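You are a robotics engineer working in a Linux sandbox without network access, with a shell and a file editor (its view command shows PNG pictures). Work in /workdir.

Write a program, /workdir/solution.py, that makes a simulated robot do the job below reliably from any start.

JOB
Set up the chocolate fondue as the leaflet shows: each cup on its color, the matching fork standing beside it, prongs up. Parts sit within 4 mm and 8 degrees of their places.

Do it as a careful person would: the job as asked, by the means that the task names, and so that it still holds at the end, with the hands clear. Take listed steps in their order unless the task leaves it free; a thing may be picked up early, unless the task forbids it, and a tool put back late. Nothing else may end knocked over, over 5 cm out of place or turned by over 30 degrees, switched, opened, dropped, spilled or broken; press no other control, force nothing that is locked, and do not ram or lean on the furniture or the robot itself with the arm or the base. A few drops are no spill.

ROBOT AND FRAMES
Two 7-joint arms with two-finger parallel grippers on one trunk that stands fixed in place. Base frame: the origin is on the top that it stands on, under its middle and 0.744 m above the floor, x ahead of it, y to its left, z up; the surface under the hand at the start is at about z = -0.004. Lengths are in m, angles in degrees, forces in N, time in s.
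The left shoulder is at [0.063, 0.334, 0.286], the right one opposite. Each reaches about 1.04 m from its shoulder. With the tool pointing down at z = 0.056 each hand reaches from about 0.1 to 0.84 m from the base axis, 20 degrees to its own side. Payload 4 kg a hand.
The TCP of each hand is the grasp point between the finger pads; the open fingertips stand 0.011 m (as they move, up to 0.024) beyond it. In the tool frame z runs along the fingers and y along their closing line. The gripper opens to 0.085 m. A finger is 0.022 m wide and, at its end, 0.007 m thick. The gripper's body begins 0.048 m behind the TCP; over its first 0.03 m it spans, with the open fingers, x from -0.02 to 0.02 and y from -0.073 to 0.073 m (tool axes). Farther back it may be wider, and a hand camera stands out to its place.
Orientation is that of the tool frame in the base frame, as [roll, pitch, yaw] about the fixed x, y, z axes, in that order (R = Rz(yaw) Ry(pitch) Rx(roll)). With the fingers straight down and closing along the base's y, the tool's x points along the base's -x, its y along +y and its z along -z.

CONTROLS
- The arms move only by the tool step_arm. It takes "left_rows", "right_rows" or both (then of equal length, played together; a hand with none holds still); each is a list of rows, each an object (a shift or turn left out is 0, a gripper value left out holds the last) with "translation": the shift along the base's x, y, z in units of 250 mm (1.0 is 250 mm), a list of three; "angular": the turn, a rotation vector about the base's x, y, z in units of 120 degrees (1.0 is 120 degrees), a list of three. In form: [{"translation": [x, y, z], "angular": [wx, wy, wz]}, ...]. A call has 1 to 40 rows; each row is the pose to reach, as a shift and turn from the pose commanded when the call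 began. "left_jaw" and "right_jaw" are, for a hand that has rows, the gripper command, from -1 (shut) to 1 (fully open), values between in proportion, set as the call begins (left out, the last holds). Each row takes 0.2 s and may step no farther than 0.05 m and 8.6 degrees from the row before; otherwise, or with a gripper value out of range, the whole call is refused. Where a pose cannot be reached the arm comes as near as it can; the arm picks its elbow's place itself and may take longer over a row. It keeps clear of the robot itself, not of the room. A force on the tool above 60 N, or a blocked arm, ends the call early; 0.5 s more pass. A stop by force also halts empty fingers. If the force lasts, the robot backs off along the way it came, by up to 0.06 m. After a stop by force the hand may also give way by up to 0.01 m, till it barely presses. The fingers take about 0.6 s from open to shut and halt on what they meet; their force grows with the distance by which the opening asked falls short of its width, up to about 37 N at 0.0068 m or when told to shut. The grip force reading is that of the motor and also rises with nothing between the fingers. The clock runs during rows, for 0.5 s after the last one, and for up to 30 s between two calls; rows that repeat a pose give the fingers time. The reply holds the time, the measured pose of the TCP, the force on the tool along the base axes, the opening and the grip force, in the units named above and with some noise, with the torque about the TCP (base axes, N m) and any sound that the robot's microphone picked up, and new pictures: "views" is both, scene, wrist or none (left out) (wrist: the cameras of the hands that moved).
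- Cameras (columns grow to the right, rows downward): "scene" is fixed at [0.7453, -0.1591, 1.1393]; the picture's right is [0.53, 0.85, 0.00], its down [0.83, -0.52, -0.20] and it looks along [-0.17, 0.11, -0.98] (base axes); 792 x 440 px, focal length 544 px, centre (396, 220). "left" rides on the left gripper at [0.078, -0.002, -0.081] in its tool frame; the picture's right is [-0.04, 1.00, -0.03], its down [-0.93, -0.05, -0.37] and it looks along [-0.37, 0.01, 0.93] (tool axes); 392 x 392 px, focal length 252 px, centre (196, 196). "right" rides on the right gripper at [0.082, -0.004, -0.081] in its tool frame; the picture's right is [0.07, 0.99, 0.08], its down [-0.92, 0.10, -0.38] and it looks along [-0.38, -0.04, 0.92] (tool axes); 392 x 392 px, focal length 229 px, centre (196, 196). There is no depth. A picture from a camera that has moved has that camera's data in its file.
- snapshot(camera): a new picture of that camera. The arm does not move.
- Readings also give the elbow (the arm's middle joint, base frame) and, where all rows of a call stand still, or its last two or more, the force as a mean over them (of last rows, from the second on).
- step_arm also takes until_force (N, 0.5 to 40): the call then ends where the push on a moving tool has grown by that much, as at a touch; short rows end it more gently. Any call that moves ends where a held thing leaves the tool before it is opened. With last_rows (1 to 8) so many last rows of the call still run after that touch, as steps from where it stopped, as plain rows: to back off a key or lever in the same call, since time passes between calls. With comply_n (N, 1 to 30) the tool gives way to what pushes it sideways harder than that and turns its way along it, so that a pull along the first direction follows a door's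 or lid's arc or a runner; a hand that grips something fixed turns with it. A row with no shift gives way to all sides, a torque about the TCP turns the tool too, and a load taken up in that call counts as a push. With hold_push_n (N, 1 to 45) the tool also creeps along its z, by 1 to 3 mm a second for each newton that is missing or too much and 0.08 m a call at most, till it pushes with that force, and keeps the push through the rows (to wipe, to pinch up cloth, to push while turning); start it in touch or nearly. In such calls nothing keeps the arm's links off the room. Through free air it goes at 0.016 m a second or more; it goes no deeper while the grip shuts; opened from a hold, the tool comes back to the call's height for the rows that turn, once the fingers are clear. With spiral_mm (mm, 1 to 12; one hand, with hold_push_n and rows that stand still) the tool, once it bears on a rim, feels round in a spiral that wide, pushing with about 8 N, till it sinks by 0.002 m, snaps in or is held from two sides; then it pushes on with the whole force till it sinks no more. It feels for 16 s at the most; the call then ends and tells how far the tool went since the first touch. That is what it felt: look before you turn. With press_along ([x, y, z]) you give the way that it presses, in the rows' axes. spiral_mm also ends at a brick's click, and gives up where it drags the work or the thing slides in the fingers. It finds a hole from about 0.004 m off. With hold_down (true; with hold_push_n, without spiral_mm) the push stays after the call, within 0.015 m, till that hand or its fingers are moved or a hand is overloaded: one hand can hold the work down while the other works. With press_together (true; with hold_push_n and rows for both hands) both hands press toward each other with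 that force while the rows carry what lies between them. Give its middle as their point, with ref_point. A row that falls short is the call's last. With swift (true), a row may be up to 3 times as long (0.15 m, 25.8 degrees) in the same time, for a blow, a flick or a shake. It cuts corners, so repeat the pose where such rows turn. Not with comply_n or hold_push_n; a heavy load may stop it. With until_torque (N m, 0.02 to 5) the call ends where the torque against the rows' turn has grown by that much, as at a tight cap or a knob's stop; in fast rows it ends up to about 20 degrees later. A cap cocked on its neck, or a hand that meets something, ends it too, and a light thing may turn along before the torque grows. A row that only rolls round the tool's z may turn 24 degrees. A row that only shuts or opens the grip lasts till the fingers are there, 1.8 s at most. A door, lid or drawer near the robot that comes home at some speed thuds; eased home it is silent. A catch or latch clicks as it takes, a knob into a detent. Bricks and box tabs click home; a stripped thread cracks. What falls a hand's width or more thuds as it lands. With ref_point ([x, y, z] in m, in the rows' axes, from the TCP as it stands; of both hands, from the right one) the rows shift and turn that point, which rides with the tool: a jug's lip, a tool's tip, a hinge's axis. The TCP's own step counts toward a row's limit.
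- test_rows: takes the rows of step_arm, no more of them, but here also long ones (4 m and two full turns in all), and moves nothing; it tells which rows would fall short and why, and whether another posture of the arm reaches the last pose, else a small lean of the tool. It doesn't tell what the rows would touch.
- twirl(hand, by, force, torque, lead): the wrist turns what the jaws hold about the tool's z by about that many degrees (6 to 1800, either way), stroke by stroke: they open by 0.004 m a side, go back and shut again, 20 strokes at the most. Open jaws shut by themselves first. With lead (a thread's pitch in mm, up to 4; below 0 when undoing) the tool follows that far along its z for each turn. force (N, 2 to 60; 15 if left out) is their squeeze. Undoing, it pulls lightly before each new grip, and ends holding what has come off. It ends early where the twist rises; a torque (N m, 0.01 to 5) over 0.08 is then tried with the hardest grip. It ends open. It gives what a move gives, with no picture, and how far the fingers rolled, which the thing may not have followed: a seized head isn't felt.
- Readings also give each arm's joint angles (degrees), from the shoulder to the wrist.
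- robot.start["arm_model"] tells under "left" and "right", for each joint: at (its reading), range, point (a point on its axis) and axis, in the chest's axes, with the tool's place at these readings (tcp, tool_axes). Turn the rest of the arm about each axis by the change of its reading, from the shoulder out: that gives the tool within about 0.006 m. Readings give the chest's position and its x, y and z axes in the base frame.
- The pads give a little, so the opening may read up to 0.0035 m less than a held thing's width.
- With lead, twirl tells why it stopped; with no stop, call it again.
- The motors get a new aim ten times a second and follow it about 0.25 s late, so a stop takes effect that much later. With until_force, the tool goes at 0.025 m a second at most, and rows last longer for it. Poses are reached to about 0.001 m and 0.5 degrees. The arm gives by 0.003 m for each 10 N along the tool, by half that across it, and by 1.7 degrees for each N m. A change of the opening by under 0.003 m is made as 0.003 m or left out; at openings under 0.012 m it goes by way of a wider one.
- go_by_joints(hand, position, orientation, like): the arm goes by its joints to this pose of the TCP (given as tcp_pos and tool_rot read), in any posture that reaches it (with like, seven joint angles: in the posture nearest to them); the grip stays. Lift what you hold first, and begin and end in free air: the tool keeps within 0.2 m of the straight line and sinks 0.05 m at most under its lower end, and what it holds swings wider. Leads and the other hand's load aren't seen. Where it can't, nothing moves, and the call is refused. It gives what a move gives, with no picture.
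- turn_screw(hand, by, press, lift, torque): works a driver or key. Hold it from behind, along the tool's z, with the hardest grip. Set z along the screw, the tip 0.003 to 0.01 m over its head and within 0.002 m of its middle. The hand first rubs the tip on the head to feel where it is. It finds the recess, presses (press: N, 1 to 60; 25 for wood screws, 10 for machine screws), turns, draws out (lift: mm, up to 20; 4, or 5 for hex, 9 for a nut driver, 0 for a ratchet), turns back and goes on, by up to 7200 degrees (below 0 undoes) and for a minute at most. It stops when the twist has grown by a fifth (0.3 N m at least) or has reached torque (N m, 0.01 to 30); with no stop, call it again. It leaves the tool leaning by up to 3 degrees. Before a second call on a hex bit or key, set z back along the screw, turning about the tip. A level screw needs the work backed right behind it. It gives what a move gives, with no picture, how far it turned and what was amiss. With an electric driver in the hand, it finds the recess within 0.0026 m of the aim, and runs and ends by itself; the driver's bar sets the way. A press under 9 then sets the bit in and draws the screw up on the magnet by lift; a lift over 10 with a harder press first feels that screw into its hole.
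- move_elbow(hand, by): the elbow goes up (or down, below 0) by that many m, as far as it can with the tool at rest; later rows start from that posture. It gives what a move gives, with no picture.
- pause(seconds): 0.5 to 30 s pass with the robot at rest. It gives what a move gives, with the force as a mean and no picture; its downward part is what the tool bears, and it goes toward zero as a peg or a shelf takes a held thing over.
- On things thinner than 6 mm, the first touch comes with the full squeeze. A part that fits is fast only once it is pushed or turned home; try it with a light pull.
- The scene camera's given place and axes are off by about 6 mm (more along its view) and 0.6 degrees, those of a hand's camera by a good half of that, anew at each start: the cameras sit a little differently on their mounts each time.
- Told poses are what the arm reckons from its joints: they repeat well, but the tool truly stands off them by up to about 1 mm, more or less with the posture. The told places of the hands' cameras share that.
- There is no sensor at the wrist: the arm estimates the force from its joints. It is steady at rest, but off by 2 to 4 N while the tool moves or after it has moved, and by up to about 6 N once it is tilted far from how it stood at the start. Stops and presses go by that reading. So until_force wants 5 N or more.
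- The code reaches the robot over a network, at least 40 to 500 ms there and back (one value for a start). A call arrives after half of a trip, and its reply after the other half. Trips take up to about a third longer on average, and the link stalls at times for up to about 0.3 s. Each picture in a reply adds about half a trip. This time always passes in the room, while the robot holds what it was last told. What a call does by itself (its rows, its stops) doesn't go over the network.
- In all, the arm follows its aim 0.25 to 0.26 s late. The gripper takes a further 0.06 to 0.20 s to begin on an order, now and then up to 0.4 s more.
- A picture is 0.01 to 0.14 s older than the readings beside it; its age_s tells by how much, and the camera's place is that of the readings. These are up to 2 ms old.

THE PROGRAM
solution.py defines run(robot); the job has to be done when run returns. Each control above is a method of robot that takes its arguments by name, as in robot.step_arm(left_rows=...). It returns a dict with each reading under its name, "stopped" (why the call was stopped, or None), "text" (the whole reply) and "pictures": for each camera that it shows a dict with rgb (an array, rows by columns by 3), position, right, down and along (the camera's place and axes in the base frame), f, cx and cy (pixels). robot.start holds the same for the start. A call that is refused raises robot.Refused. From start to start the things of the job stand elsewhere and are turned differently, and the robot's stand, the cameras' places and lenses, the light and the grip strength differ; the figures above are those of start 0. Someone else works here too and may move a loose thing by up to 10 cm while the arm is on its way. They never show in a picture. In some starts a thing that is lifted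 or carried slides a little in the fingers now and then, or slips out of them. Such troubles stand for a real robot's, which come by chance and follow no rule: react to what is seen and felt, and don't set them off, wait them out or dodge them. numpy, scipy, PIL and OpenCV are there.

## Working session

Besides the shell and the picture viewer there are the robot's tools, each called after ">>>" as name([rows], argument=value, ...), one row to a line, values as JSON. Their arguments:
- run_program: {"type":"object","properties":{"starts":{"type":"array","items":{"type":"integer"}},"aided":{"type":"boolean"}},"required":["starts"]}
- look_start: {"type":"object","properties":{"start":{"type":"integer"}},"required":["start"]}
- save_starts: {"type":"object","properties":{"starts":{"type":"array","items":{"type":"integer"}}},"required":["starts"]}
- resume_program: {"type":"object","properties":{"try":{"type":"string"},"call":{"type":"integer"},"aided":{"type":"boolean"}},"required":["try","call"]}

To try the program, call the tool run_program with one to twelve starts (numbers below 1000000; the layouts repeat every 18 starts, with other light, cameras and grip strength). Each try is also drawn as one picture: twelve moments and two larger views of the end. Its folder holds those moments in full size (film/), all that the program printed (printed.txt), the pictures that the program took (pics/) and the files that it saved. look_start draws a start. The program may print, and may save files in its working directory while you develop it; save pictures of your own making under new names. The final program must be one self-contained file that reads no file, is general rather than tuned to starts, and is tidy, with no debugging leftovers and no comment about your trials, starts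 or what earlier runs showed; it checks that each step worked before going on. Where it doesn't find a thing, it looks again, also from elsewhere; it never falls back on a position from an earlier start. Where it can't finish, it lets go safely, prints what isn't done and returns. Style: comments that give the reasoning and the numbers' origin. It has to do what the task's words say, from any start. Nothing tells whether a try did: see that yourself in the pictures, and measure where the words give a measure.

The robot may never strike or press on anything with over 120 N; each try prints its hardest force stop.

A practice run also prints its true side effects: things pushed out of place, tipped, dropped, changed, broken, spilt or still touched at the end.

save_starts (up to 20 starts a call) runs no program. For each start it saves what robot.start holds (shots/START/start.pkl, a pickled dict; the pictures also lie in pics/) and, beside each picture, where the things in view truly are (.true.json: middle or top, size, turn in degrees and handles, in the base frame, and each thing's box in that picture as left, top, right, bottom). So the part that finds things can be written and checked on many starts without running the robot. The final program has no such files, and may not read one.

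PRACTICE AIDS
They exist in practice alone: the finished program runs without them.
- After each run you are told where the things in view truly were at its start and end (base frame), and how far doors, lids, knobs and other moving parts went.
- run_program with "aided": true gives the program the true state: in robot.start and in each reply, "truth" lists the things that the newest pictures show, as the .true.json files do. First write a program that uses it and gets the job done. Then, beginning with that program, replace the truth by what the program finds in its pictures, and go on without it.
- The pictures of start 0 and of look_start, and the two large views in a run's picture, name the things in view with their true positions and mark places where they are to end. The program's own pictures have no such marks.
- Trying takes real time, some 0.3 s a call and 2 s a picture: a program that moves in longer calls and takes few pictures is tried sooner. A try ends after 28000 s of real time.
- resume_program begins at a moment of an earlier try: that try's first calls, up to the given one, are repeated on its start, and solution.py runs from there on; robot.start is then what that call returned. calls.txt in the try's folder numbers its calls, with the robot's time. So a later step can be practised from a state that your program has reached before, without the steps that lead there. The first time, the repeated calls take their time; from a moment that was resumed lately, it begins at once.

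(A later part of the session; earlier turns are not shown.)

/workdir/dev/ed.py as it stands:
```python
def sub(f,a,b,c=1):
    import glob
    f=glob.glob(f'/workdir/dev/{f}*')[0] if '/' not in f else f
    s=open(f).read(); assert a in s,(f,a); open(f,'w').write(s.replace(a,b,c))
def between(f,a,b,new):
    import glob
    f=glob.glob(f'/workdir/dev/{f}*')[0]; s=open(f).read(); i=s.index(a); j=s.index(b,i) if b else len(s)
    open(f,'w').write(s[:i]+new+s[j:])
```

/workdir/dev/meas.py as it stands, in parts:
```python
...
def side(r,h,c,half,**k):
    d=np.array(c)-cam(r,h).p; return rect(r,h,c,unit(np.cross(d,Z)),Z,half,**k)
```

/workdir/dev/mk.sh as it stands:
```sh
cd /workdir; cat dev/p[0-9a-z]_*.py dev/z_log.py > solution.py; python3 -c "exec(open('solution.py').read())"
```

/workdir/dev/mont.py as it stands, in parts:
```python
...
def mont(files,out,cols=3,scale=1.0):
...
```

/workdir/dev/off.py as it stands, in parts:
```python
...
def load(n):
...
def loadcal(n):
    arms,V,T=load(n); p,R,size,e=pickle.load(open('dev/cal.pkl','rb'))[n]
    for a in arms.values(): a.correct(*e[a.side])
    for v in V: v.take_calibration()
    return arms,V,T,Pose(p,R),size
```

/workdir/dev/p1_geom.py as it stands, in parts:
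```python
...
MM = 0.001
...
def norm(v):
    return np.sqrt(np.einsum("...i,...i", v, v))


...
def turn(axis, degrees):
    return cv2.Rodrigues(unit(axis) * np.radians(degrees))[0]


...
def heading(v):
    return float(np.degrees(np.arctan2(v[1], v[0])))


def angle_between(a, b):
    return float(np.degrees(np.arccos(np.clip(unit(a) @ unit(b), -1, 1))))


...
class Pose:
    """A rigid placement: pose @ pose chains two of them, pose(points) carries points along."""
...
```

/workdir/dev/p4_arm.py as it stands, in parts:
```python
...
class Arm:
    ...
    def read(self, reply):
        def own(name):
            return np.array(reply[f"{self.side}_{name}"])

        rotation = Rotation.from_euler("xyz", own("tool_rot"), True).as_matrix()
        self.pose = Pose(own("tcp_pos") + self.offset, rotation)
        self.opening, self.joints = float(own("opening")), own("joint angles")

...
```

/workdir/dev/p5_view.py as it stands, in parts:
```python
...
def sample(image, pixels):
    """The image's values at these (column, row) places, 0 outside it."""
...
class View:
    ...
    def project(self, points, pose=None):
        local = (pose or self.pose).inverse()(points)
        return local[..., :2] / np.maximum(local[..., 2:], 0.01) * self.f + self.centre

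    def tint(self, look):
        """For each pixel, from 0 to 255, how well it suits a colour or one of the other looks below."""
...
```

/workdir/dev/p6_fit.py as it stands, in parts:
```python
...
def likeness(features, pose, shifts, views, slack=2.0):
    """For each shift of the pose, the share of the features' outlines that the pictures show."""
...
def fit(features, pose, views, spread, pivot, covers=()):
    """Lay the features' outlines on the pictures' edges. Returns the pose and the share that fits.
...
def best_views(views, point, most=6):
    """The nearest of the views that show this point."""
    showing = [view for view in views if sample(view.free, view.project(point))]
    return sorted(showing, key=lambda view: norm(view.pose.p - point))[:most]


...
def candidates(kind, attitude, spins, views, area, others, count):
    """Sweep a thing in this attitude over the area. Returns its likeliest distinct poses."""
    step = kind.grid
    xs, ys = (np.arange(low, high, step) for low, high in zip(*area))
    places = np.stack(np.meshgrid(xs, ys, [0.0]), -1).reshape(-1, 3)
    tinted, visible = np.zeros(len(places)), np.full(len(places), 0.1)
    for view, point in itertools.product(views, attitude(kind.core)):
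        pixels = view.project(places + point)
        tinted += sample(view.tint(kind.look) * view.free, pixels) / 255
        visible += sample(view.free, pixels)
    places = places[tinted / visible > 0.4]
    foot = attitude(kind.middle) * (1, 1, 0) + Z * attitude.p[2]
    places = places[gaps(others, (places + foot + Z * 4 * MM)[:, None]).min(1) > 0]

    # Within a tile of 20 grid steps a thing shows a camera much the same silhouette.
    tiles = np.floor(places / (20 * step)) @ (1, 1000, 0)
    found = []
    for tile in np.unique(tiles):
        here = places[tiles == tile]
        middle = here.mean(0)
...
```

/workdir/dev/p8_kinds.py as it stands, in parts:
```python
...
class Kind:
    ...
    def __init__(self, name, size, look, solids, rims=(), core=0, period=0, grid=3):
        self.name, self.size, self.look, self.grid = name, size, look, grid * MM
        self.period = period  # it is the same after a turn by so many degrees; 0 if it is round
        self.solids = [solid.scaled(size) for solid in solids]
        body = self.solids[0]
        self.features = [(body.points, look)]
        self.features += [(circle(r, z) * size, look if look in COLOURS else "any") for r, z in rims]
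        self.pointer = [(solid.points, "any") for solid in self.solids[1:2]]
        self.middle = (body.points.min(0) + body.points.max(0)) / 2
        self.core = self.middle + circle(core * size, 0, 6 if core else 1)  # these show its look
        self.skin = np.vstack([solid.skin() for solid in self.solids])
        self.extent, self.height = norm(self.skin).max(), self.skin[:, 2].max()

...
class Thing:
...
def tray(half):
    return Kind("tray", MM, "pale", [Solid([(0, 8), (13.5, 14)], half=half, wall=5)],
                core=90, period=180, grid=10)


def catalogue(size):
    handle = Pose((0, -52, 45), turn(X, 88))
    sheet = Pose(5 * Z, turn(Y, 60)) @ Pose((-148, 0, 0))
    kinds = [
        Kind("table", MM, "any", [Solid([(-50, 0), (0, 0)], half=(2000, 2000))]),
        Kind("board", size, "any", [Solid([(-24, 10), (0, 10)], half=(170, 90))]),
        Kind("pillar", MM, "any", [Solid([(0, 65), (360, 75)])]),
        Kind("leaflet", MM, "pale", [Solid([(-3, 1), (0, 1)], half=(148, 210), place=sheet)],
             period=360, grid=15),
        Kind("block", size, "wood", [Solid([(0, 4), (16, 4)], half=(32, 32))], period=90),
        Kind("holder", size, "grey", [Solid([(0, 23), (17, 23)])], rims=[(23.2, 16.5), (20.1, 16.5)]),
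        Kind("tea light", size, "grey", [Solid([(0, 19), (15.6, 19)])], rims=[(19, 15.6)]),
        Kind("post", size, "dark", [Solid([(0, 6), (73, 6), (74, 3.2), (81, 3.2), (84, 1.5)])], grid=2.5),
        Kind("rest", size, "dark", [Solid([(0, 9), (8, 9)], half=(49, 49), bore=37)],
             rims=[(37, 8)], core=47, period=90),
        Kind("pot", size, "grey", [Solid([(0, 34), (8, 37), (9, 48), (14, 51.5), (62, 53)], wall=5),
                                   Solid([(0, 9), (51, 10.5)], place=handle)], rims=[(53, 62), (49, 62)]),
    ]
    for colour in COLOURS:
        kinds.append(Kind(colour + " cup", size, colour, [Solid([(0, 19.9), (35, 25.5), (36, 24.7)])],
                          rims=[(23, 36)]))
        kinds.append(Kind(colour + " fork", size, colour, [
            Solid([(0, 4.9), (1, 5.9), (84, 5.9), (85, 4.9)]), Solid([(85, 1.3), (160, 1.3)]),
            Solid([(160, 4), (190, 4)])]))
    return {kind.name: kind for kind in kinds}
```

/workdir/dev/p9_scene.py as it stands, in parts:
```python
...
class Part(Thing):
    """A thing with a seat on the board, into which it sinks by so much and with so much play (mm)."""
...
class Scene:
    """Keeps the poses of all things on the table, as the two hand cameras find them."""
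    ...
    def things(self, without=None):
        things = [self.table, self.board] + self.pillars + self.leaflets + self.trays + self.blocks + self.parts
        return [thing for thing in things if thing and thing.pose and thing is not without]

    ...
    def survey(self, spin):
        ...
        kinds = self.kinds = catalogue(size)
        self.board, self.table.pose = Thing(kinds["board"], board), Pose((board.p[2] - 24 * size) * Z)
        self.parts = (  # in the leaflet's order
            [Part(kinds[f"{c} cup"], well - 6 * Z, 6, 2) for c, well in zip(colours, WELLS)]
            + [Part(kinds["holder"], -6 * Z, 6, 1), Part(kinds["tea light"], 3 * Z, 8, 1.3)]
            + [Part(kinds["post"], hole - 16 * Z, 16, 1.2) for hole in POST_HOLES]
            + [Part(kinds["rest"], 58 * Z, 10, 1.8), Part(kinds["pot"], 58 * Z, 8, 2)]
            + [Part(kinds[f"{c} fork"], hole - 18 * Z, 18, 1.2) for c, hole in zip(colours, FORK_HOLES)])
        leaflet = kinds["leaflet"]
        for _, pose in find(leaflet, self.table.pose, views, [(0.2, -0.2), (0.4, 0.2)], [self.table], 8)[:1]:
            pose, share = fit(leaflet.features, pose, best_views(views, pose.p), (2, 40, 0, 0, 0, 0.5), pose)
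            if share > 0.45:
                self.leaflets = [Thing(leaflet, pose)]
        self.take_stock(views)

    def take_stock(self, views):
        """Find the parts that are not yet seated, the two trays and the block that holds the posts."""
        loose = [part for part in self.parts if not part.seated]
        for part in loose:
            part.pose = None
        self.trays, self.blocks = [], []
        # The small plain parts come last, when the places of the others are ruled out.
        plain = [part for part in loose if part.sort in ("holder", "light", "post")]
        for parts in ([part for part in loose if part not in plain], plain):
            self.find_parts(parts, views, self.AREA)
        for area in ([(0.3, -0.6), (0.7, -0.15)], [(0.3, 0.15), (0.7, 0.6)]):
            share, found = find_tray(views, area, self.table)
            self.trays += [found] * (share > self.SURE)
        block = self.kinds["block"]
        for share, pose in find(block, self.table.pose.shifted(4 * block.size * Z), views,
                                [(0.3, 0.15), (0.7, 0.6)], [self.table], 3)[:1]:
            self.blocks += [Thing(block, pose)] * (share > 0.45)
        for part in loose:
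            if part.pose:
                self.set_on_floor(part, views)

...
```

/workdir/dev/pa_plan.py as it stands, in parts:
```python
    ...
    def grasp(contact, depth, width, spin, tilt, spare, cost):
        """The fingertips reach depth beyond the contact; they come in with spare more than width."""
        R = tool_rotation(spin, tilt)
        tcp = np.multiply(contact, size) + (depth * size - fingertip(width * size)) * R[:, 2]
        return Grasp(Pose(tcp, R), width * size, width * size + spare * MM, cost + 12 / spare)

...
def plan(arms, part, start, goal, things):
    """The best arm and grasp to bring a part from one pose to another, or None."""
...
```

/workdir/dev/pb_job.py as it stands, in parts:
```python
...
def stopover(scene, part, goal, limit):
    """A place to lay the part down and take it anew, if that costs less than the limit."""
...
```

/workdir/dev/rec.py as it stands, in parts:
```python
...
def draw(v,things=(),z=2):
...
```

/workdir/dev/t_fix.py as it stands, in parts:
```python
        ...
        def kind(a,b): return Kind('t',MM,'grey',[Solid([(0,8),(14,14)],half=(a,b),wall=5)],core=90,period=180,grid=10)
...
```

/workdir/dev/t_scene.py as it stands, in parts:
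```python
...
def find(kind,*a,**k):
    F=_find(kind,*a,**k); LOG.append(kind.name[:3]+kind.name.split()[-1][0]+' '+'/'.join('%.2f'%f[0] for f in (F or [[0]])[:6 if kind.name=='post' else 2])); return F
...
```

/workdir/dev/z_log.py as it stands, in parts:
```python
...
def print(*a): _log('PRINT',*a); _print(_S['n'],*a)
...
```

```bash
cd /workdir && cat > /tmp/t.py <<'E'
exec(open('dev/rec.py').read())
arms,V,T,B,size=loadcal(91); K=catalogue(size); k=K['post']; table=B.p[2]-24*size
tb=[Thing(K['table'],Pose(table*Z))]; att=Pose((table+4*size)*Z)
print([t['centre'] for t in T if 'post' in t['name']], table)
for p in candidates(k,att,[0],V,Scene.AREA,tb,16):
    near=best_views(V,p(k.middle)); print(p.p.round(3),len(near),likeness(k.features,p,np.zeros((1,3)),near,1.8).round(2), fit(k.features,p,near,(2,2,2,0,0,0),Pose(p(k.middle)))[1])
ims=[]
for t in T:
    if 'post' in t['name']:
        p=Pose((*t['centre'][:2],table+4*size)); near=best_views(V,p(k.middle)); p,s=fit(k.features,p,near,(2,2,2,0,0,0),Pose(p(k.middle)))
        print('true',p.p.round(3),s,likeness(k.features,p,np.zeros((1,3)),near,1.8).round(2),[int(sample(v.tint('dark'),v.project(p(k.middle)))) for v in best_views(V,p(k.middle),30)])
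E
python3 /tmp/t.py
```

```text
[[0.475, 0.428, 0.036], [0.437, 0.417, 0.036], [0.464, 0.466, 0.036], [0.404, 0.442, 0.036]] -0.006856021401966152
[ 0.403  0.442 -0.003] 4 [0.58] 0.7351394857675754
[ 0.748 -0.193 -0.003] 0 [0.] 0.0
[ 0.76  -0.205 -0.003] 1 [0.5] 0.567752432067369
[ 0.738 -0.185 -0.003] 0 [0.] 0.0
[ 0.788 -0.23  -0.003] 0 [0.] 0.0
[ 0.778 -0.22  -0.003] 0 [0.] 0.0
[ 0.768 -0.213 -0.003] 1 [0.44] 0.5690385290153409
[ 0.805 -0.248 -0.003] 1 [0.42] 0.6066720471534662
[ 0.475  0.427 -0.003] 5 [0.41] 0.5421572173492318
[ 0.438  0.417 -0.003] 5 [0.39] 0.5818404238889671
[ 0.815 -0.255 -0.003] 1 [0.41] 0.5656617751610367
[ 0.465  0.465 -0.003] 6 [0.4] 0.5649061480819588
[ 0.828 -0.27  -0.003] 1 [0.38] 0.5770831709690009
[ 0.71  -0.16  -0.003] 2 [0.23] 0.302489856209576
[ 0.295  0.45  -0.003] 2 [0.29] 0.2709940238036095
[ 0.728 -0.178 -0.003] 0 [0.] 0.0
true [ 0.475  0.428 -0.003] 0.5289365249518212 [0.42] [255, 255, 255, 224, 232]
true [ 0.437  0.417 -0.003] 0.5798212566674552 [0.41] [255, 255, 255, 222, 240]
true [ 0.464  0.466 -0.003] 0.5687323601457677 [0.41] [234, 184, 255, 255, 158, 151]
true [ 0.404  0.442 -0.004] 0.7335110420029926 [0.61] [255, 255, 255, 255]
```

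```bash
cd /workdir && cat > /tmp/e.py <<'E'
exec(open('dev/ed.py').read())
sub('p6',"tinted, visible = np.zeros(len(places)), np.full(len(places), 0.1)","tinted, visible = np.zeros((2, len(places)))")
sub('p6',"    places = places[tinted / visible > 0.4]\n","""    # One picture alone can't tell a thing on the table from one on the floor far behind it.
    places = places[tinted > np.maximum(0.4 * visible, 1.1 * len(kind.core))]
""")
E
python3 /tmp/e.py && sh dev/mk.sh && (python3 dev/t_scene.py 91 100 101 & python3 dev/t_scene.py 102 106 107; wait)
```

```text
91 57s 2 1 1 [] resr 0.47/0.25 holh 0.65/0.53 teal 0.82/0.67 posp 0.73/0.58/0.57/0.54/0.38/0.28 blob 0.62/0.35
100 56s 2 1 1 [] holh 0.72/0.49 teal 0.79/0.61 posp 0.66/0.64/0.63/0.59/0.41/0.24 blob 0.57/0.29
101 66s 2 1 1 [] holh 0.71/0.38 teal 0.71/0.68 posp 0.81/0.73/0.68/0.67/0.28/0.27 blob 0.64/0.41
102 63s 2 1 2 [] holh 0.67/0.46 teal 0.82/0.59 posp 0.72/0.67/0.62/0.57/0.44/0.20 blob 0.58/0.30
106 58s 2 1 1 [] holh 0.68/0.44 teal 0.79/0.60 posp 0.81/0.61/0.59/0.56/0.45/0.44 blob 0.58/0.43
107 63s 2 1 1 [] holh 0.74/0.52 teal 0.82/0.71 posp 0.66/0.65/0.63/0.62/0.25/0.20 blob 0.60/0.37
```

```bash
cd /workdir && cat > dev/t_plan.py <<'E'
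exec(open('dev/off.py').read())
def loadscene(n):
    size,fx,parts=pickle.load(open(f'dev/scene{n}.pkl','rb'))
    st=pickle.load(open('shots/0/start.pkl','rb'))
    arms=[Arm(NS(start=st),s) for s in('left','right')]
    sc=Scene(arms); K=sc.kinds=catalogue(size); sc.leaflets=[]
    for nm,half,p,R in fx:
        t=Thing(tray(half/MM) if nm=='tray' else K[nm],Pose(p,R))
        if nm=='table': sc.table=t
        elif nm=='board': sc.board=t
        elif nm!='pillar': getattr(sc,nm+'s').append(t)
    for nm,pose,seat,sink,play in parts:
        P=Part(K[nm],seat/size,sink/size,play/MM); P.pose=pose and Pose(*pose); sc.parts.append(P)
    return sc
def show(part,P):
    tool=part.pose@P.grasp.tool
    return f"{P.arm.side[0]} {P.cost:.1f} t{angle_between(tool.axis,-Z):.0f} s{(P.grasp.opening-P.grasp.width)*1000:.0f}"
if __name__=='__main__':
  for n in sys.argv[1:]:
    sc=loadscene(n); out=[]
    print(n,'board',sc.board.pose.p.round(3),round(heading(sc.board.pose.R[:,0])))
    forks=sorted(sc.parts[-6:], key=lambda fork: -norm(sc.board.pose(fork.seat.p) - sc.arms[1].chain.shoulder))
    for part in sc.parts[:-6]+forks:
        if part.pose is None: continue
        goal=sc.board.pose@part.seat; t=time.time()
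        P=plan(sc.arms,part,part.pose,goal,sc.things(without=part)); s=f"{part.kind.name[:3]}{part.sort[0]} "+(show(part,P) if P else 'NONE')
        if not P or P.cost>10:
            a,b=stopover(sc,part,goal,P.cost if P else np.inf); s+=' STOP '+(show(part,a) if a else 'NONE')
        if not P or P.cost>6 or part.sort=='fork': out.append(s+f' {time.time()-t:.0f}s')
        part.origin,part.pose=part.pose,goal
    print('  '+' | '.join(out))
E
(python3 dev/t_plan.py 014_0 91 94 96 100 & python3 dev/t_plan.py 101 102 106 107 > /tmp/b.txt; wait; cat /tmp/b.txt)
```

```text
014_0 board [ 0.511 -0.062  0.019] -24
  gref r 6.2 t10 s14 0s | bluf r 6.7 t10 s14 0s | purf r 3.9 t40 s14 0s | redf NONE STOP r 4.4 t0 s14 6s | oraf r 15.8 t45 s4 STOP NONE 10s | yelf r 10.0 t20 s8 STOP NONE 12s
91 board [0.437 0.044 0.016] 102
  purf l 4.6 t40 s14 1s | bluf r 6.0 t45 s14 0s | gref l 6.1 t50 s14 1s | yelf r 7.1 t40 s8 1s | oraf r 9.6 t20 s8 0s | redf r 5.3 t34 s14 1s
94 board [ 0.565 -0.076  0.016] 80
  purf r 7.0 t28 s8 0s | bluf r 6.7 t28 s14 0s | gref NONE STOP r 4.8 t0 s14 4s | yelf r 7.3 t10 s8 0s | oraf r 6.0 t45 s14 1s | redf r 7.1 t10 s14 0s
96 board [ 0.532 -0.087  0.014] 173
  grec NONE STOP NONE 4s | bluc l 15.4 t24 s7 STOP NONE 5s | purc r 6.3 t24 s16 0s | teal NONE STOP NONE 0s | yelf r 6.9 t20 s8 0s | oraf r 12.4 t28 s4 STOP NONE 3s | redf r 6.2 t28 s14 0s | purf NONE STOP NONE 4s | bluf NONE STOP NONE 6s | gref r 12.2 t28 s8 STOP NONE 10s
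100 board [ 0.438 -0.02   0.017] 67
  purf r 8.2 t20 s8 0s | bluf NONE STOP r 6.4 t10 s14 2s | gref NONE STOP r 5.5 t10 s14 4s | yelf r 8.7 t10 s8 0s | oraf r 5.8 t45 s14 1s | redf r 8.7 t10 s14 0s
101 board [0.473 0.036 0.017] 175
  yelf r 8.1 t20 s8 0s | oraf r 6.9 t20 s8 1s | redf r 6.5 t20 s8 1s | purf l 4.4 t34 s14 1s | bluf r 8.3 t20 s14 0s | gref l 4.9 t50 s14 1s
102 board [0.506 0.016 0.02 ] 97
  purf r 4.9 t40 s14 1s | bluf r 6.2 t50 s14 1s | gref r 7.2 t34 s14 1s | yelf r 5.6 t45 s14 1s | oraf r 11.2 t20 s4 STOP NONE 12s | redf r 5.7 t34 s14 1s
106 board [0.503 0.059 0.018] 84
  purf l 5.0 t28 s14 1s | bluf NONE STOP r 5.6 t10 s14 3s | gref l 8.2 t10 s14 1s | yelf r 6.9 t10 s14 0s | oraf r 5.3 t45 s14 1s | redf r 7.3 t10 s14 0s
107 board [0.51  0.079 0.015] 95
  purf r 5.1 t34 s14 1s | bluf r 5.1 t28 s14 0s | gref r 5.9 t28 s14 1s | yelf r 6.1 t28 s8 0s | oraf r 7.5 t34 s8 1s | redf r 5.2 t34 s14 0s
```

```bash
cd /workdir && cat > /tmp/t.py <<'E'
__name__='x'
exec(open('dev/t_plan.py').read()); exec(open('dev/rec.py').read())
for n in ('014_0',91,94,96,100,101,102,106,107):
    sc=loadscene(n); print(n,[(l.pose.p.round(3),round(heading(l.pose.R[:,0]))) for l in sc.leaflets])
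sc=loadscene(96)
for t in sc.things(): print(t.kind.name,t.pose.p.round(3),end='; ')
arms,V,T,B,size=loadcal(96)
ims=[draw(v,[(t.kind,t.pose) for t in sc.leaflets+sc.trays+sc.parts[6:8]],1) for v in V]
mont(ims,'/tmp/m.png',7,.6)
E
python3 /tmp/t.py
```

```text
014_0 [(array([ 0.282, -0.052, -0.004]), -5)]
91 [(array([ 0.287,  0.034, -0.007]), 17)]
94 [(array([ 0.36, -0.1 ,  0.  ]), 0), (array([0.36, 0.1 , 0.  ]), 0)]
96 [(array([ 0.29 ,  0.011, -0.006]), -176)]
100 [(array([ 0.277, -0.066, -0.006]), -5)]
101 [(array([ 0.259, -0.007, -0.006]), 3)]
102 [(array([ 0.36, -0.1 ,  0.  ]), 0), (array([0.36, 0.1 , 0.  ]), 0)]
106 [(array([ 0.286, -0.027, -0.003]), -4)]
107 [(array([ 0.295, -0.007, -0.009]), 13)]
table [-0.    -0.    -0.008]; board [ 0.532 -0.087  0.014]; pillar [0.06 0.33 0.  ]; pillar [ 0.06 -0.33  0.  ]; leaflet [ 0.29   0.011 -0.006]; tray [ 0.512 -0.401 -0.008]; tray [ 0.508  0.275 -0.008]; block [ 0.554  0.328 -0.005]; red cup [ 0.633  0.244 -0.005]; orange cup [ 0.633 -0.418 -0.005]; yellow cup [ 0.642  0.313 -0.005]; green cup [ 0.637 -0.482 -0.005]; blue cup [ 0.611  0.166 -0.005]; purple cup [ 0.629 -0.338 -0.005]; holder [ 0.543  0.17  -0.005]; tea light [ 0.427  0.08  -0.008]; post [ 0.573  0.281 -0.005]; post [ 0.521  0.362 -0.005]; post [ 0.578  0.342 -0.005]; post [ 0.509  0.299 -0.005]; rest [0.436 0.353 0.003]; pot [ 0.462  0.228 -0.005]; red fork [ 0.552 -0.423  0.001]; orange fork [ 0.573 -0.303  0.001]; yellow fork [ 0.545 -0.499  0.001]; green fork [ 0.556 -0.385  0.001]; blue fork [ 0.549 -0.46   0.001]; purple fork [ 0.373 -0.318  0.001]; 
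```

View /tmp/m.png

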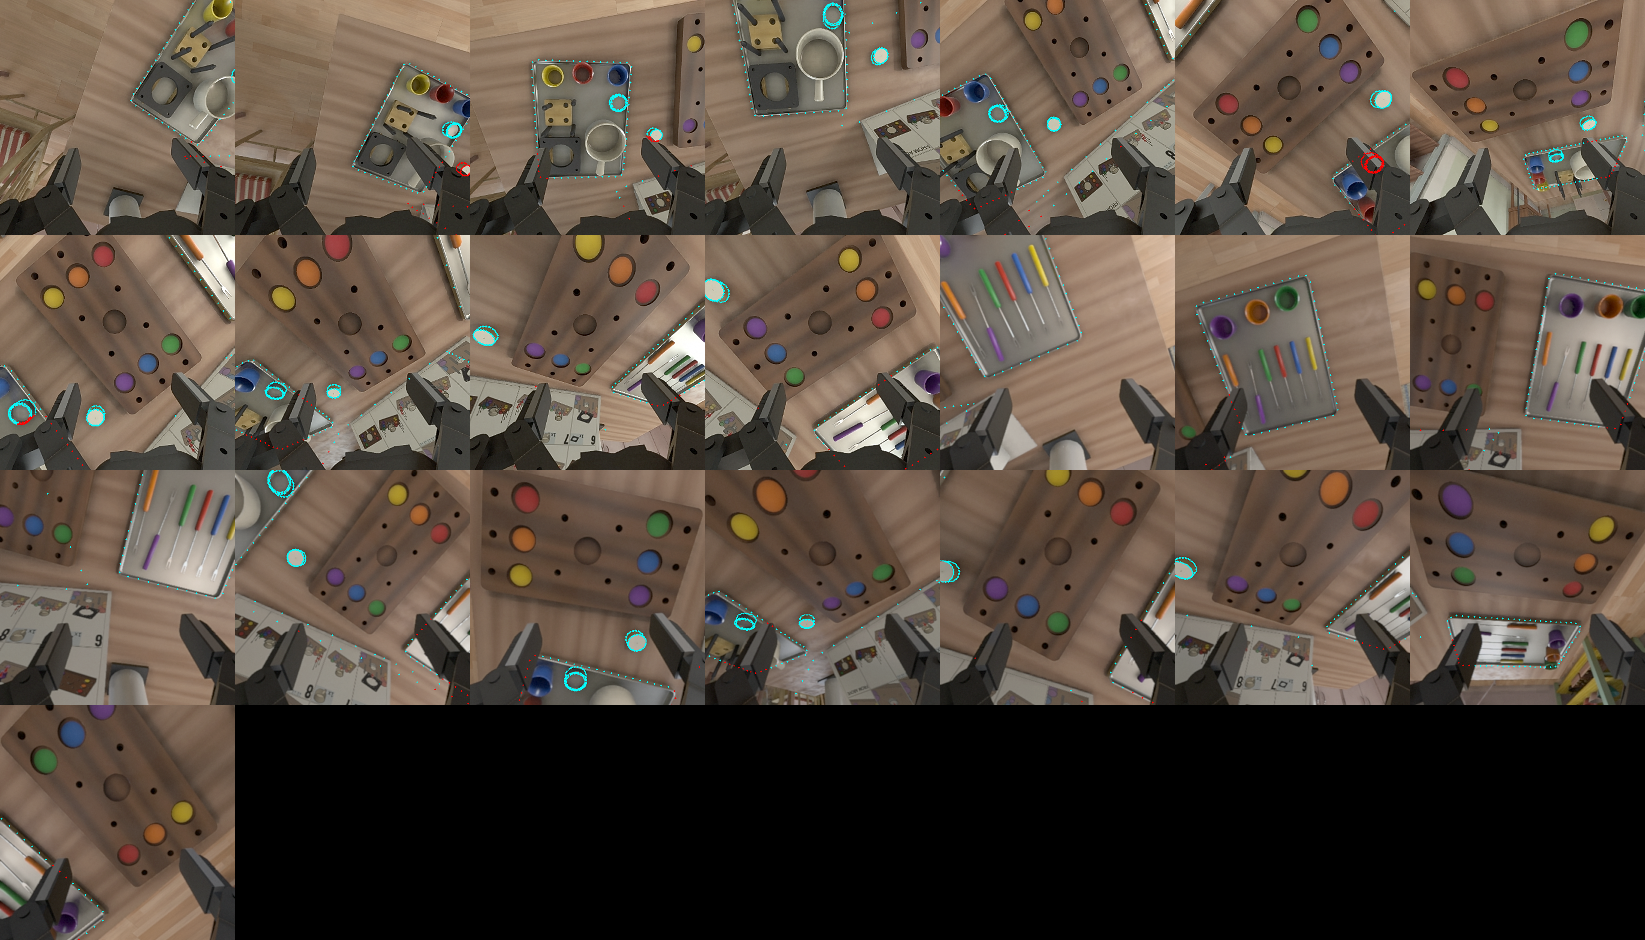

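View /workdir/shots/6/pics/000_scene.png

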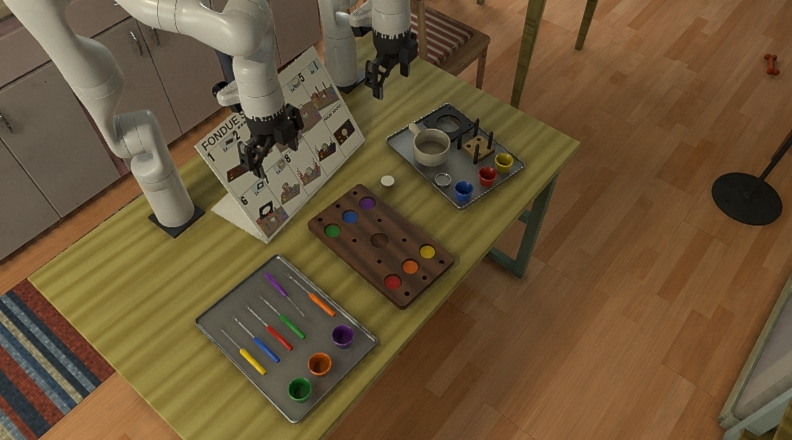

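```bash
cd /workdir && cat > /tmp/e.py <<'E'
exec(open('dev/ed.py').read())
sub('p8',"period=360, grid=15)","period=90, grid=15)")
sub('p8',"self.period = period  # it is the same after a turn by so many degrees; 0 if it is round","self.period = period  # the span of headings that need telling apart; 0 if it is round")
between('p9',"        leaflet = kinds[\"leaflet\"]","    def take_stock",'''        self.find_leaflet(views)
        self.take_stock(views)

    def find_leaflet(self, views):
        """It stands between the arms and faces away from them, give or take 45 degrees."""
        kind, attitude = self.kinds["leaflet"], Pose(self.table.pose.p, turn(Z, -45))
        for _, pose in find(kind, attitude, views, [(0.2, -0.2), (0.4, 0.2)], [self.table], 8)[:1]:
            pose, share = fit(kind.features, pose, best_views(views, pose.p), (2, 40, 0, 0, 0, 0.5), pose)
            if share > 0.45:
                self.leaflets = [Thing(kind, pose)]

''')
E
python3 /tmp/e.py && sh dev/mk.sh && (python3 dev/t_scene.py 96 & python3 dev/t_scene.py 014_5; wait); python3 dev/t_plan.py 96 014_5
```

```text
014_5 62s 2 1 1 ['yellow fork [-0.7  2.2 -0.1]'] bluf 0.47/0.39 holh 0.69/0.43 teal 0.82/0.64 posp 0.68/0.67/0.62/0.58/0.22/0.17 blob 0.71/0.28
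96 64s 2 1 1 [] leal 0.37/0.36 holh 0.73/0.47 teal 0.70/0.67 posp 0.83/0.79/0.68/0.68/0.34/0.29 blob 0.67/0.38
96 board [ 0.532 -0.087  0.014] 173
  yelf r 6.9 t20 s8 0s | oraf r 12.4 t28 s4 STOP NONE 3s | redf r 6.2 t28 s14 0s | purf r 4.7 t28 s14 0s | bluf r 5.5 t28 s14 0s | gref r 5.9 t28 s14 0s
014_5 board [ 0.462 -0.02   0.017] 87
  purf r 6.6 t20 s14 0s | bluf NONE STOP r 7.0 t10 s8 2s | gref NONE STOP r 5.4 t10 s14 4s | yelf r 7.4 t28 s14 0s | oraf r 7.8 t10 s8 1s | redf r 7.3 t10 s14 0s
```

>>> run_program(starts=[37,38,39,40,42,43], aided=true)

```text
start 37: the program ran to its end; ended at 819 s after 423 calls; force stops 0; side effects: none; picture: runs/015_start37/film.png
truly, at the start (base frame, m): fondue board middle [0.437, 0.044, 0.004], turned 102.0 degrees; candle holder middle [0.599, 0.212, 0.001], turned 126.0 degrees; tea light middle [0.473, 0.383, 0.004], turned -114.0 degrees; stand post middle [0.475, 0.428, 0.036], turned -134.0 degrees; stand post middle [0.437, 0.417, 0.036], turned -7.0 degrees; stand post middle [0.464, 0.466, 0.036], turned 149.0 degrees; stand post middle [0.403, 0.442, 0.036], turned 139.0 degrees; pot rest middle [0.334, 0.405, 0.008], turned -74.0 degrees; fondue pot middle [0.369, 0.294, 0.026], turned 133.0 degrees; red dipping cup middle [0.562, 0.402, 0.014], turned 22.0 degrees; red fondue fork middle [0.549, -0.313, 0.003], turned -88.0 degrees; orange dipping cup middle [0.696, -0.296, 0.014], turned -35.0 degrees; orange fondue fork middle [0.551, -0.194, 0.003], turned 91.0 degrees; yellow dipping cup middle [0.515, 0.485, 0.014], turned -169.0 degrees; yellow fondue fork middle [0.552, -0.39, 0.003], turned -88.0 degrees; green dipping cup middle [0.7, -0.37, 0.014], turned -14.0 degrees
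truly, at the end (base frame, m): fondue board middle [0.437, 0.044, 0.004], turned 102.0 degrees; stand post middle [0.488, 0.011, 0.04], turned -135.0 degrees; stand post middle [0.47, 0.096, 0.04], turned 101.0 degrees; pot rest middle [0.438, 0.045, 0.074], turned 102.0 degrees; fondue pot middle [0.461, 0.05, 0.099], turned 103.0 degrees; red dipping cup middle [0.4, -0.07, 0.027], turned -70.0 degrees; red fondue fork middle [0.549, -0.313, 0.003], turned -88.0 degrees; orange dipping cup middle [0.459, -0.058, 0.027], turned -53.0 degrees; orange fondue fork middle [0.551, -0.194, 0.003], turned 91.0 degrees; yellow dipping cup middle [0.518, -0.045, 0.027], turned 175.0 degrees; yellow fondue fork middle [0.552, -0.39, 0.003], turned -88.0 degrees; green dipping cup middle [0.356, 0.134, 0.027], turned 89.0 degrees; green fondue fork middle [0.547, -0.274, 0.003], turned -88.0 degrees; blue dipping cup middle [0.415, 0.147, 0.027], turned -144.0 degrees; blue fondue fork middle [0.405, 0.192, 0.088], turned 103.0 degrees; purple dipping cup middle [0.474, 0.16, 0.027], turned 99.0 degrees
323 green fork: there is no clear way
348 green fork: there is no clear way
373 green fork: there is no clear way
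398 green fork: there is no clear way
398 not done: green fork
calls 423 clock 819.4 cpu 145

start 38: the program ran to its end; ended at 792 s after 429 calls; force stops 0; side effects: none; picture: runs/015_start38/film.png
truly, at the start (base frame, m): fondue board middle [0.465, 0.021, 0.008], turned 86.0 degrees; candle holder middle [0.553, 0.275, 0.008], turned -102.0 degrees; tea light middle [0.545, 0.355, 0.008], turned -70.0 degrees; stand post middle [0.571, 0.413, 0.04], turned -120.0 degrees; stand post middle [0.506, 0.404, 0.04], turned -50.0 degrees; stand post middle [0.572, 0.453, 0.04], turned 133.0 degrees; stand post middle [0.53, 0.476, 0.04], turned 171.0 degrees; pot rest middle [0.422, 0.426, 0.011], turned -173.0 degrees; fondue pot middle [0.442, 0.31, 0.03], turned -91.0 degrees; red dipping cup middle [0.624, 0.369, 0.017], turned -58.0 degrees; red fondue fork middle [0.469, -0.326, 0.006], turned -93.0 degrees; orange dipping cup middle [0.64, -0.305, 0.018], turned 143.0 degrees; orange fondue fork middle [0.467, -0.213, 0.006], turned -92.0 degrees; yellow dipping cup middle [0.641, 0.44, 0.017], turned -14.0 degrees; yellow fondue fork middle [0.465, -0.406, 0.006], turned -93.0 degrees; green dipping cup middle [0.641, -0.39, 0.018], turned -39.0 degrees
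truly, at the end (base frame, m): fondue board middle [0.465, 0.021, 0.008], turned 86.0 degrees; stand post middle [0.512, 0.063, 0.044], turned -169.0 degrees; pot rest middle [0.465, 0.022, 0.079], turned 85.0 degrees; fondue pot middle [0.489, 0.02, 0.105], turned 86.0 degrees; red dipping cup middle [0.395, -0.082, 0.031], turned -48.0 degrees; red fondue fork middle [0.469, -0.326, 0.006], turned -93.0 degrees; orange dipping cup middle [0.457, -0.087, 0.031], turned 110.0 degrees; orange fondue fork middle [0.467, -0.213, 0.006], turned -92.0 degrees; yellow dipping cup middle [0.519, -0.091, 0.031], turned -19.0 degrees; yellow fondue fork middle [0.465, -0.406, 0.006], turned -93.0 degrees; green dipping cup middle [0.412, 0.134, 0.031], turned 17.0 degrees; green fondue fork middle [0.472, -0.285, 0.006], turned -93.0 degrees; blue dipping cup middle [0.473, 0.129, 0.031], turned -9.0 degrees; blue fondue fork middle [0.467, -0.37, 0.006], turned 86.0 degrees; purple dipping cup middle [0.535, 0.125, 0.031], turned -98.0 degrees; purple fondue fork middle [0.538, 0.173, 0.093], turned 86.0 degrees
87 yellow cup: it is no longer where it was
341 blue fork: there is no clear way
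376 blue fork: there is no clear way
411 blue fork: there is no clear way
411 not done: blue fork
calls 429 clock 792.0 cpu 130

start 39: the program ran to its end; ended at 793 s after 363 calls; force stops 0; side effects: the hand isn't clear of fd fork blue; picture: runs/015_start39/film.png
truly, at the start (base frame, m): fondue board middle [0.443, -0.083, 0.01], turned 99.0 degrees; candle holder middle [0.566, 0.194, 0.01], turned -4.0 degrees; tea light middle [0.564, 0.256, 0.01], turned 120.0 degrees; stand post middle [0.573, 0.308, 0.042], turned 48.0 degrees; stand post middle [0.511, 0.299, 0.042], turned -97.0 degrees; stand post middle [0.573, 0.347, 0.042], turned -117.0 degrees; stand post middle [0.513, 0.335, 0.042], turned 118.0 degrees; pot rest middle [0.431, 0.324, 0.013], turned 0.0 degrees; fondue pot middle [0.439, 0.205, 0.031], turned -99.0 degrees; red dipping cup middle [0.643, 0.269, 0.019], turned -68.0 degrees; red fondue fork middle [0.408, -0.432, 0.008], turned -92.0 degrees; orange dipping cup middle [0.575, -0.407, 0.02], turned 21.0 degrees; orange fondue fork middle [0.419, -0.313, 0.008], turned 85.0 degrees; yellow dipping cup middle [0.645, 0.329, 0.019], turned 46.0 degrees; yellow fondue fork middle [0.405, -0.508, 0.008], turned -92.0 degrees; green dipping cup middle [0.588, -0.498, 0.02], turned -77.0 degrees
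truly, at the end (base frame, m): fondue board middle [0.443, -0.083, 0.01], turned 99.0 degrees; stand post middle [0.394, -0.048, 0.045], turned -3.0 degrees; stand post middle [0.407, -0.133, 0.045], turned -73.0 degrees; stand post middle [0.479, -0.034, 0.045], turned 68.0 degrees; pot rest middle [0.444, -0.083, 0.079], turned -171.0 degrees; fondue pot middle [0.465, -0.079, 0.104], turned 100.0 degrees; red dipping cup middle [0.4, -0.196, 0.032], turned -45.0 degrees; red fondue fork middle [0.408, -0.432, 0.008], turned -92.0 degrees; orange dipping cup middle [0.459, -0.187, 0.032], turned -16.0 degrees; orange fondue fork middle [0.419, -0.313, 0.008], turned 85.0 degrees; yellow dipping cup middle [0.519, -0.177, 0.032], turned 40.0 degrees; yellow fondue fork middle [0.405, -0.508, 0.008], turned -92.0 degrees; green dipping cup middle [0.368, 0.01, 0.032], turned -9.0 degrees; green fondue fork middle [0.41, -0.394, 0.008], turned -92.0 degrees; blue dipping cup middle [0.427, 0.02, 0.032], turned -128.0 degrees; blue fondue fork middle [0.419, 0.066, 0.093], turned 114.0 degrees
359 green fork: there is no clear way
360 green fork: there is no clear way
361 green fork: there is no clear way
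362 green fork: there is no clear way
362 not done: green fork
Traceback (most recent call last):
  File "solution.py", line 1499, in run
    try: _run(_R(robot))
         ~~~~^^^^^^^^^^^
  File "solution.py", line 1429, in run
    if fork.seated and not align_prongs(scene, fork):
                           ~~~~~~~~~~~~^^^^^^^^^^^^^
  File "solution.py", line 1479, in g
    r=old(*a,**k)
  File "solution.py", line 1400, in align_prongs
    scene.travel(arm, way[0].shifted(0.045 * Z))
    ~~~~~~~~~~~~^^^^^^^^^^^^^^^^^^^^^^^^^^^^^^^^
  File "solution.py", line 900, in travel
    other.travel(other.home, things)
    ~~~~~~~~~~~~^^^^^^^^^^^^^^^^^^^^
  File "solution.py", line 424, in travel
    raise Trouble("there is no clear way")
<run_path>.Trouble: there is no clear way

calls 363 clock 793.0 cpu 65

start 40: the program ran to its end; ended at 950 s after 455 calls; force stops 0; side effects: fd light broken; picture: runs/015_start40/film.png
truly, at the start (base frame, m): fondue board middle [0.564, -0.076, 0.005], turned 79.0 degrees; candle holder middle [0.572, 0.184, 0.005], turned -33.0 degrees; tea light middle [0.594, 0.231, 0.005], turned -54.0 degrees; stand post middle [0.624, 0.291, 0.036], turned -76.0 degrees; stand post middle [0.586, 0.301, 0.036], turned 121.0 degrees; stand post middle [0.634, 0.328, 0.036], turned -114.0 degrees; stand post middle [0.597, 0.339, 0.036], turned -82.0 degrees; pot rest middle [0.486, 0.344, 0.008], turned -99.0 degrees; fondue pot middle [0.459, 0.241, 0.026], turned -123.0 degrees; red dipping cup middle [0.662, 0.233, 0.014], turned 67.0 degrees; red fondue fork middle [0.443, -0.421, 0.003], turned -95.0 degrees; orange dipping cup middle [0.6, -0.424, 0.015], turned -17.0 degrees; orange fondue fork middle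 [0.452, -0.317, 0.003], turned 87.0 degrees; yellow dipping cup middle [0.707, 0.306, 0.014], turned -166.0 degrees; yellow fondue fork middle [0.436, -0.494, 0.003], turned -95.0 degrees; green dipping cup middle [0.602, -0.484, 0.015], turned -60.0 degrees
truly, at the end (base frame, m): fondue board middle [0.564, -0.076, 0.005], turned 79.0 degrees; stand post middle [0.614, -0.041, 0.04], turned -101.0 degrees; stand post middle [0.53, -0.026, 0.04], turned 95.0 degrees; pot rest middle [0.565, -0.075, 0.073], turned 80.0 degrees; fondue pot middle [0.586, -0.078, 0.098], turned 81.0 degrees; red dipping cup middle [0.486, -0.167, 0.027], turned 86.0 degrees; red fondue fork middle [0.443, -0.421, 0.003], turned -95.0 degrees; orange dipping cup middle [0.545, -0.177, 0.027], turned 46.0 degrees; orange fondue fork middle [0.452, -0.317, 0.003], turned 87.0 degrees; yellow dipping cup middle [0.604, -0.189, 0.027], turned 139.0 degrees; yellow fondue fork middle [0.436, -0.494, 0.003], turned -95.0 degrees; green dipping cup middle [0.525, 0.037, 0.027], turned -11.0 degrees; green fondue fork middle [0.446, -0.384, 0.003], turned -95.0 degrees; blue dipping cup middle [0.583, 0.025, 0.027], turned 49.0 degrees; blue fondue fork middle [0.592, 0.071, 0.087], turned 79.0 degrees; purple dipping cup middle [0.642, 0.015, 0.027], turned 61.0 degrees
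309 green fork: there is no clear way
349 green fork: there is no clear way
388 green fork: there is no clear way
427 green fork: there is no clear way
427 not done: green fork
calls 455 clock 949.7 cpu 118

start 42: the program ran to its end; ended at 1150 s after 669 calls; force stops 0; side effects: none; picture: runs/015_start42/film.png
truly, at the start (base frame, m): fondue board middle [0.532, -0.088, 0.003], turned 173.0 degrees; candle holder middle [0.543, 0.17, 0.003], turned 68.0 degrees; tea light middle [0.427, 0.08, -0.001], turned 7.0 degrees; stand post middle [0.573, 0.28, 0.034], turned 56.0 degrees; stand post middle [0.509, 0.298, 0.034], turned -20.0 degrees; stand post middle [0.579, 0.341, 0.034], turned 92.0 degrees; stand post middle [0.521, 0.361, 0.034], turned -35.0 degrees; pot rest middle [0.436, 0.352, 0.006], turned -104.0 degrees; fondue pot middle [0.441, 0.236, 0.024], turned -109.0 degrees; red dipping cup middle [0.634, 0.244, 0.012], turned 130.0 degrees; red fondue fork middle [0.465, -0.416, 0.001], turned -95.0 degrees; orange dipping cup middle [0.633, -0.417, 0.012], turned 15.0 degrees; orange fondue fork middle [0.485, -0.297, 0.001], turned -95.0 degrees; yellow dipping cup middle [0.642, 0.313, 0.012], turned 155.0 degrees; yellow fondue fork middle [0.458, -0.49, 0.001], turned -95.0 degrees; green dipping cup middle [0.637, -0.483, 0.012], turned -127.0 degrees
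truly, at the end (base frame, m): fondue board middle [0.571, -0.036, 0.003], turned -173.0 degrees; stand post middle [0.608, 0.012, 0.038], turned 33.0 degrees; stand post middle [0.619, -0.074, 0.038], turned -72.0 degrees; stand post middle [0.523, 0.001, 0.038], turned 64.0 degrees; pot rest middle [0.571, -0.036, 0.072], turned 97.0 degrees; fondue pot middle [0.563, -0.019, 0.099], turned -116.0 degrees; red dipping cup middle [0.683, -0.083, 0.025], turned 165.0 degrees; red fondue fork middle [0.465, -0.416, 0.001], turned -95.0 degrees; orange dipping cup middle [0.675, -0.024, 0.025], turned 125.0 degrees; orange fondue fork middle [0.485, -0.297, 0.001], turned -95.0 degrees; yellow dipping cup middle [0.668, 0.036, 0.025], turned 102.0 degrees; yellow fondue fork middle [0.703, 0.125, 0.01], turned -172.0 degrees; green dipping cup middle [0.474, -0.11, 0.025], turned -74.0 degrees; green fondue fork middle [0.468, -0.378, 0.001], turned -95.0 degrees; blue dipping cup middle [0.468, -0.051, 0.025], turned -148.0 degrees; blue fondue fork middle [0.461, -0.453, 0.001], turned -95.0 degrees
55 red cup: it is no longer where it was
368 yellow fork: it found no way there; nothing moved
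482 yellow fork: it does not go in
522 yellow fork: it found no way there; nothing moved
658 yellow fork: it does not go in
658 not done: yellow fork
calls 669 clock 1150.2 cpu 163

start 43: the program ran to its end; ended at 678 s after 355 calls; force stops 0; side effects: none; picture: runs/015_start43/film.png
truly, at the start (base frame, m): fondue board middle [0.507, -0.116, 0.005], turned 176.0 degrees; candle holder middle [0.524, 0.225, 0.005], turned 99.0 degrees; tea light middle [0.525, 0.288, 0.005], turned 175.0 degrees; stand post middle [0.552, 0.349, 0.037], turned -124.0 degrees; stand post middle [0.514, 0.357, 0.037], turned 125.0 degrees; stand post middle [0.56, 0.388, 0.037], turned 99.0 degrees; stand post middle [0.502, 0.398, 0.037], turned -120.0 degrees; pot rest middle [0.418, 0.392, 0.009], turned -104.0 degrees; fondue pot middle [0.427, 0.28, 0.026], turned -128.0 degrees; red dipping cup middle [0.599, 0.309, 0.014], turned -63.0 degrees; red fondue fork middle [0.42, -0.39, 0.003], turned -93.0 degrees; orange dipping cup middle [0.601, -0.365, 0.014], turned 61.0 degrees; orange fondue fork middle [0.437, -0.271, 0.003], turned 87.0 degrees; yellow dipping cup middle [0.607, 0.37, 0.014], turned -108.0 degrees; yellow fondue fork middle [0.417, -0.469, 0.003], turned -93.0 degrees; green dipping cup middle [0.591, -0.452, 0.014], turned 25.0 degrees
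truly, at the end (base frame, m): fondue board middle [0.507, -0.116, 0.005], turned 176.0 degrees; candle holder middle [0.507, -0.116, 0.018], turned 93.0 degrees; tea light middle [0.508, -0.116, 0.026], turned 96.0 degrees; stand post middle [0.27, 0.089, -0.001], turned -8.0 degrees; stand post middle [0.461, -0.155, 0.04], turned 75.0 degrees; stand post middle [0.547, -0.161, 0.04], turned -11.0 degrees; stand post middle [0.553, -0.076, 0.04], turned -109.0 degrees; pot rest middle [0.418, 0.392, 0.009], turned -104.0 degrees; fondue pot middle [0.427, 0.28, 0.026], turned -128.0 degrees; red dipping cup middle [0.606, -0.182, 0.027], turned -38.0 degrees; red fondue fork middle [0.42, -0.39, 0.003], turned -93.0 degrees; orange dipping cup middle [0.61, -0.123, 0.027], turned 87.0 degrees; orange fondue fork middle [0.437, -0.271, 0.003], turned 87.0 degrees; yellow dipping cup middle [0.617, -0.064, 0.027], turned -172.0 degrees; yellow fondue fork middle [0.417, -0.469, 0.003], turned -93.0 degrees; green dipping cup middle [0.4, -0.168, 0.027], turned 64.0 degrees
274 post: stopped (left hand): the held thing left the tool; the commanded pose is now the measured one
297 post: it is not to be found
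321 post: it is not to be found
345 post: it is not to be found
345 not done: post
calls 355 clock 677.7 cpu 166
```

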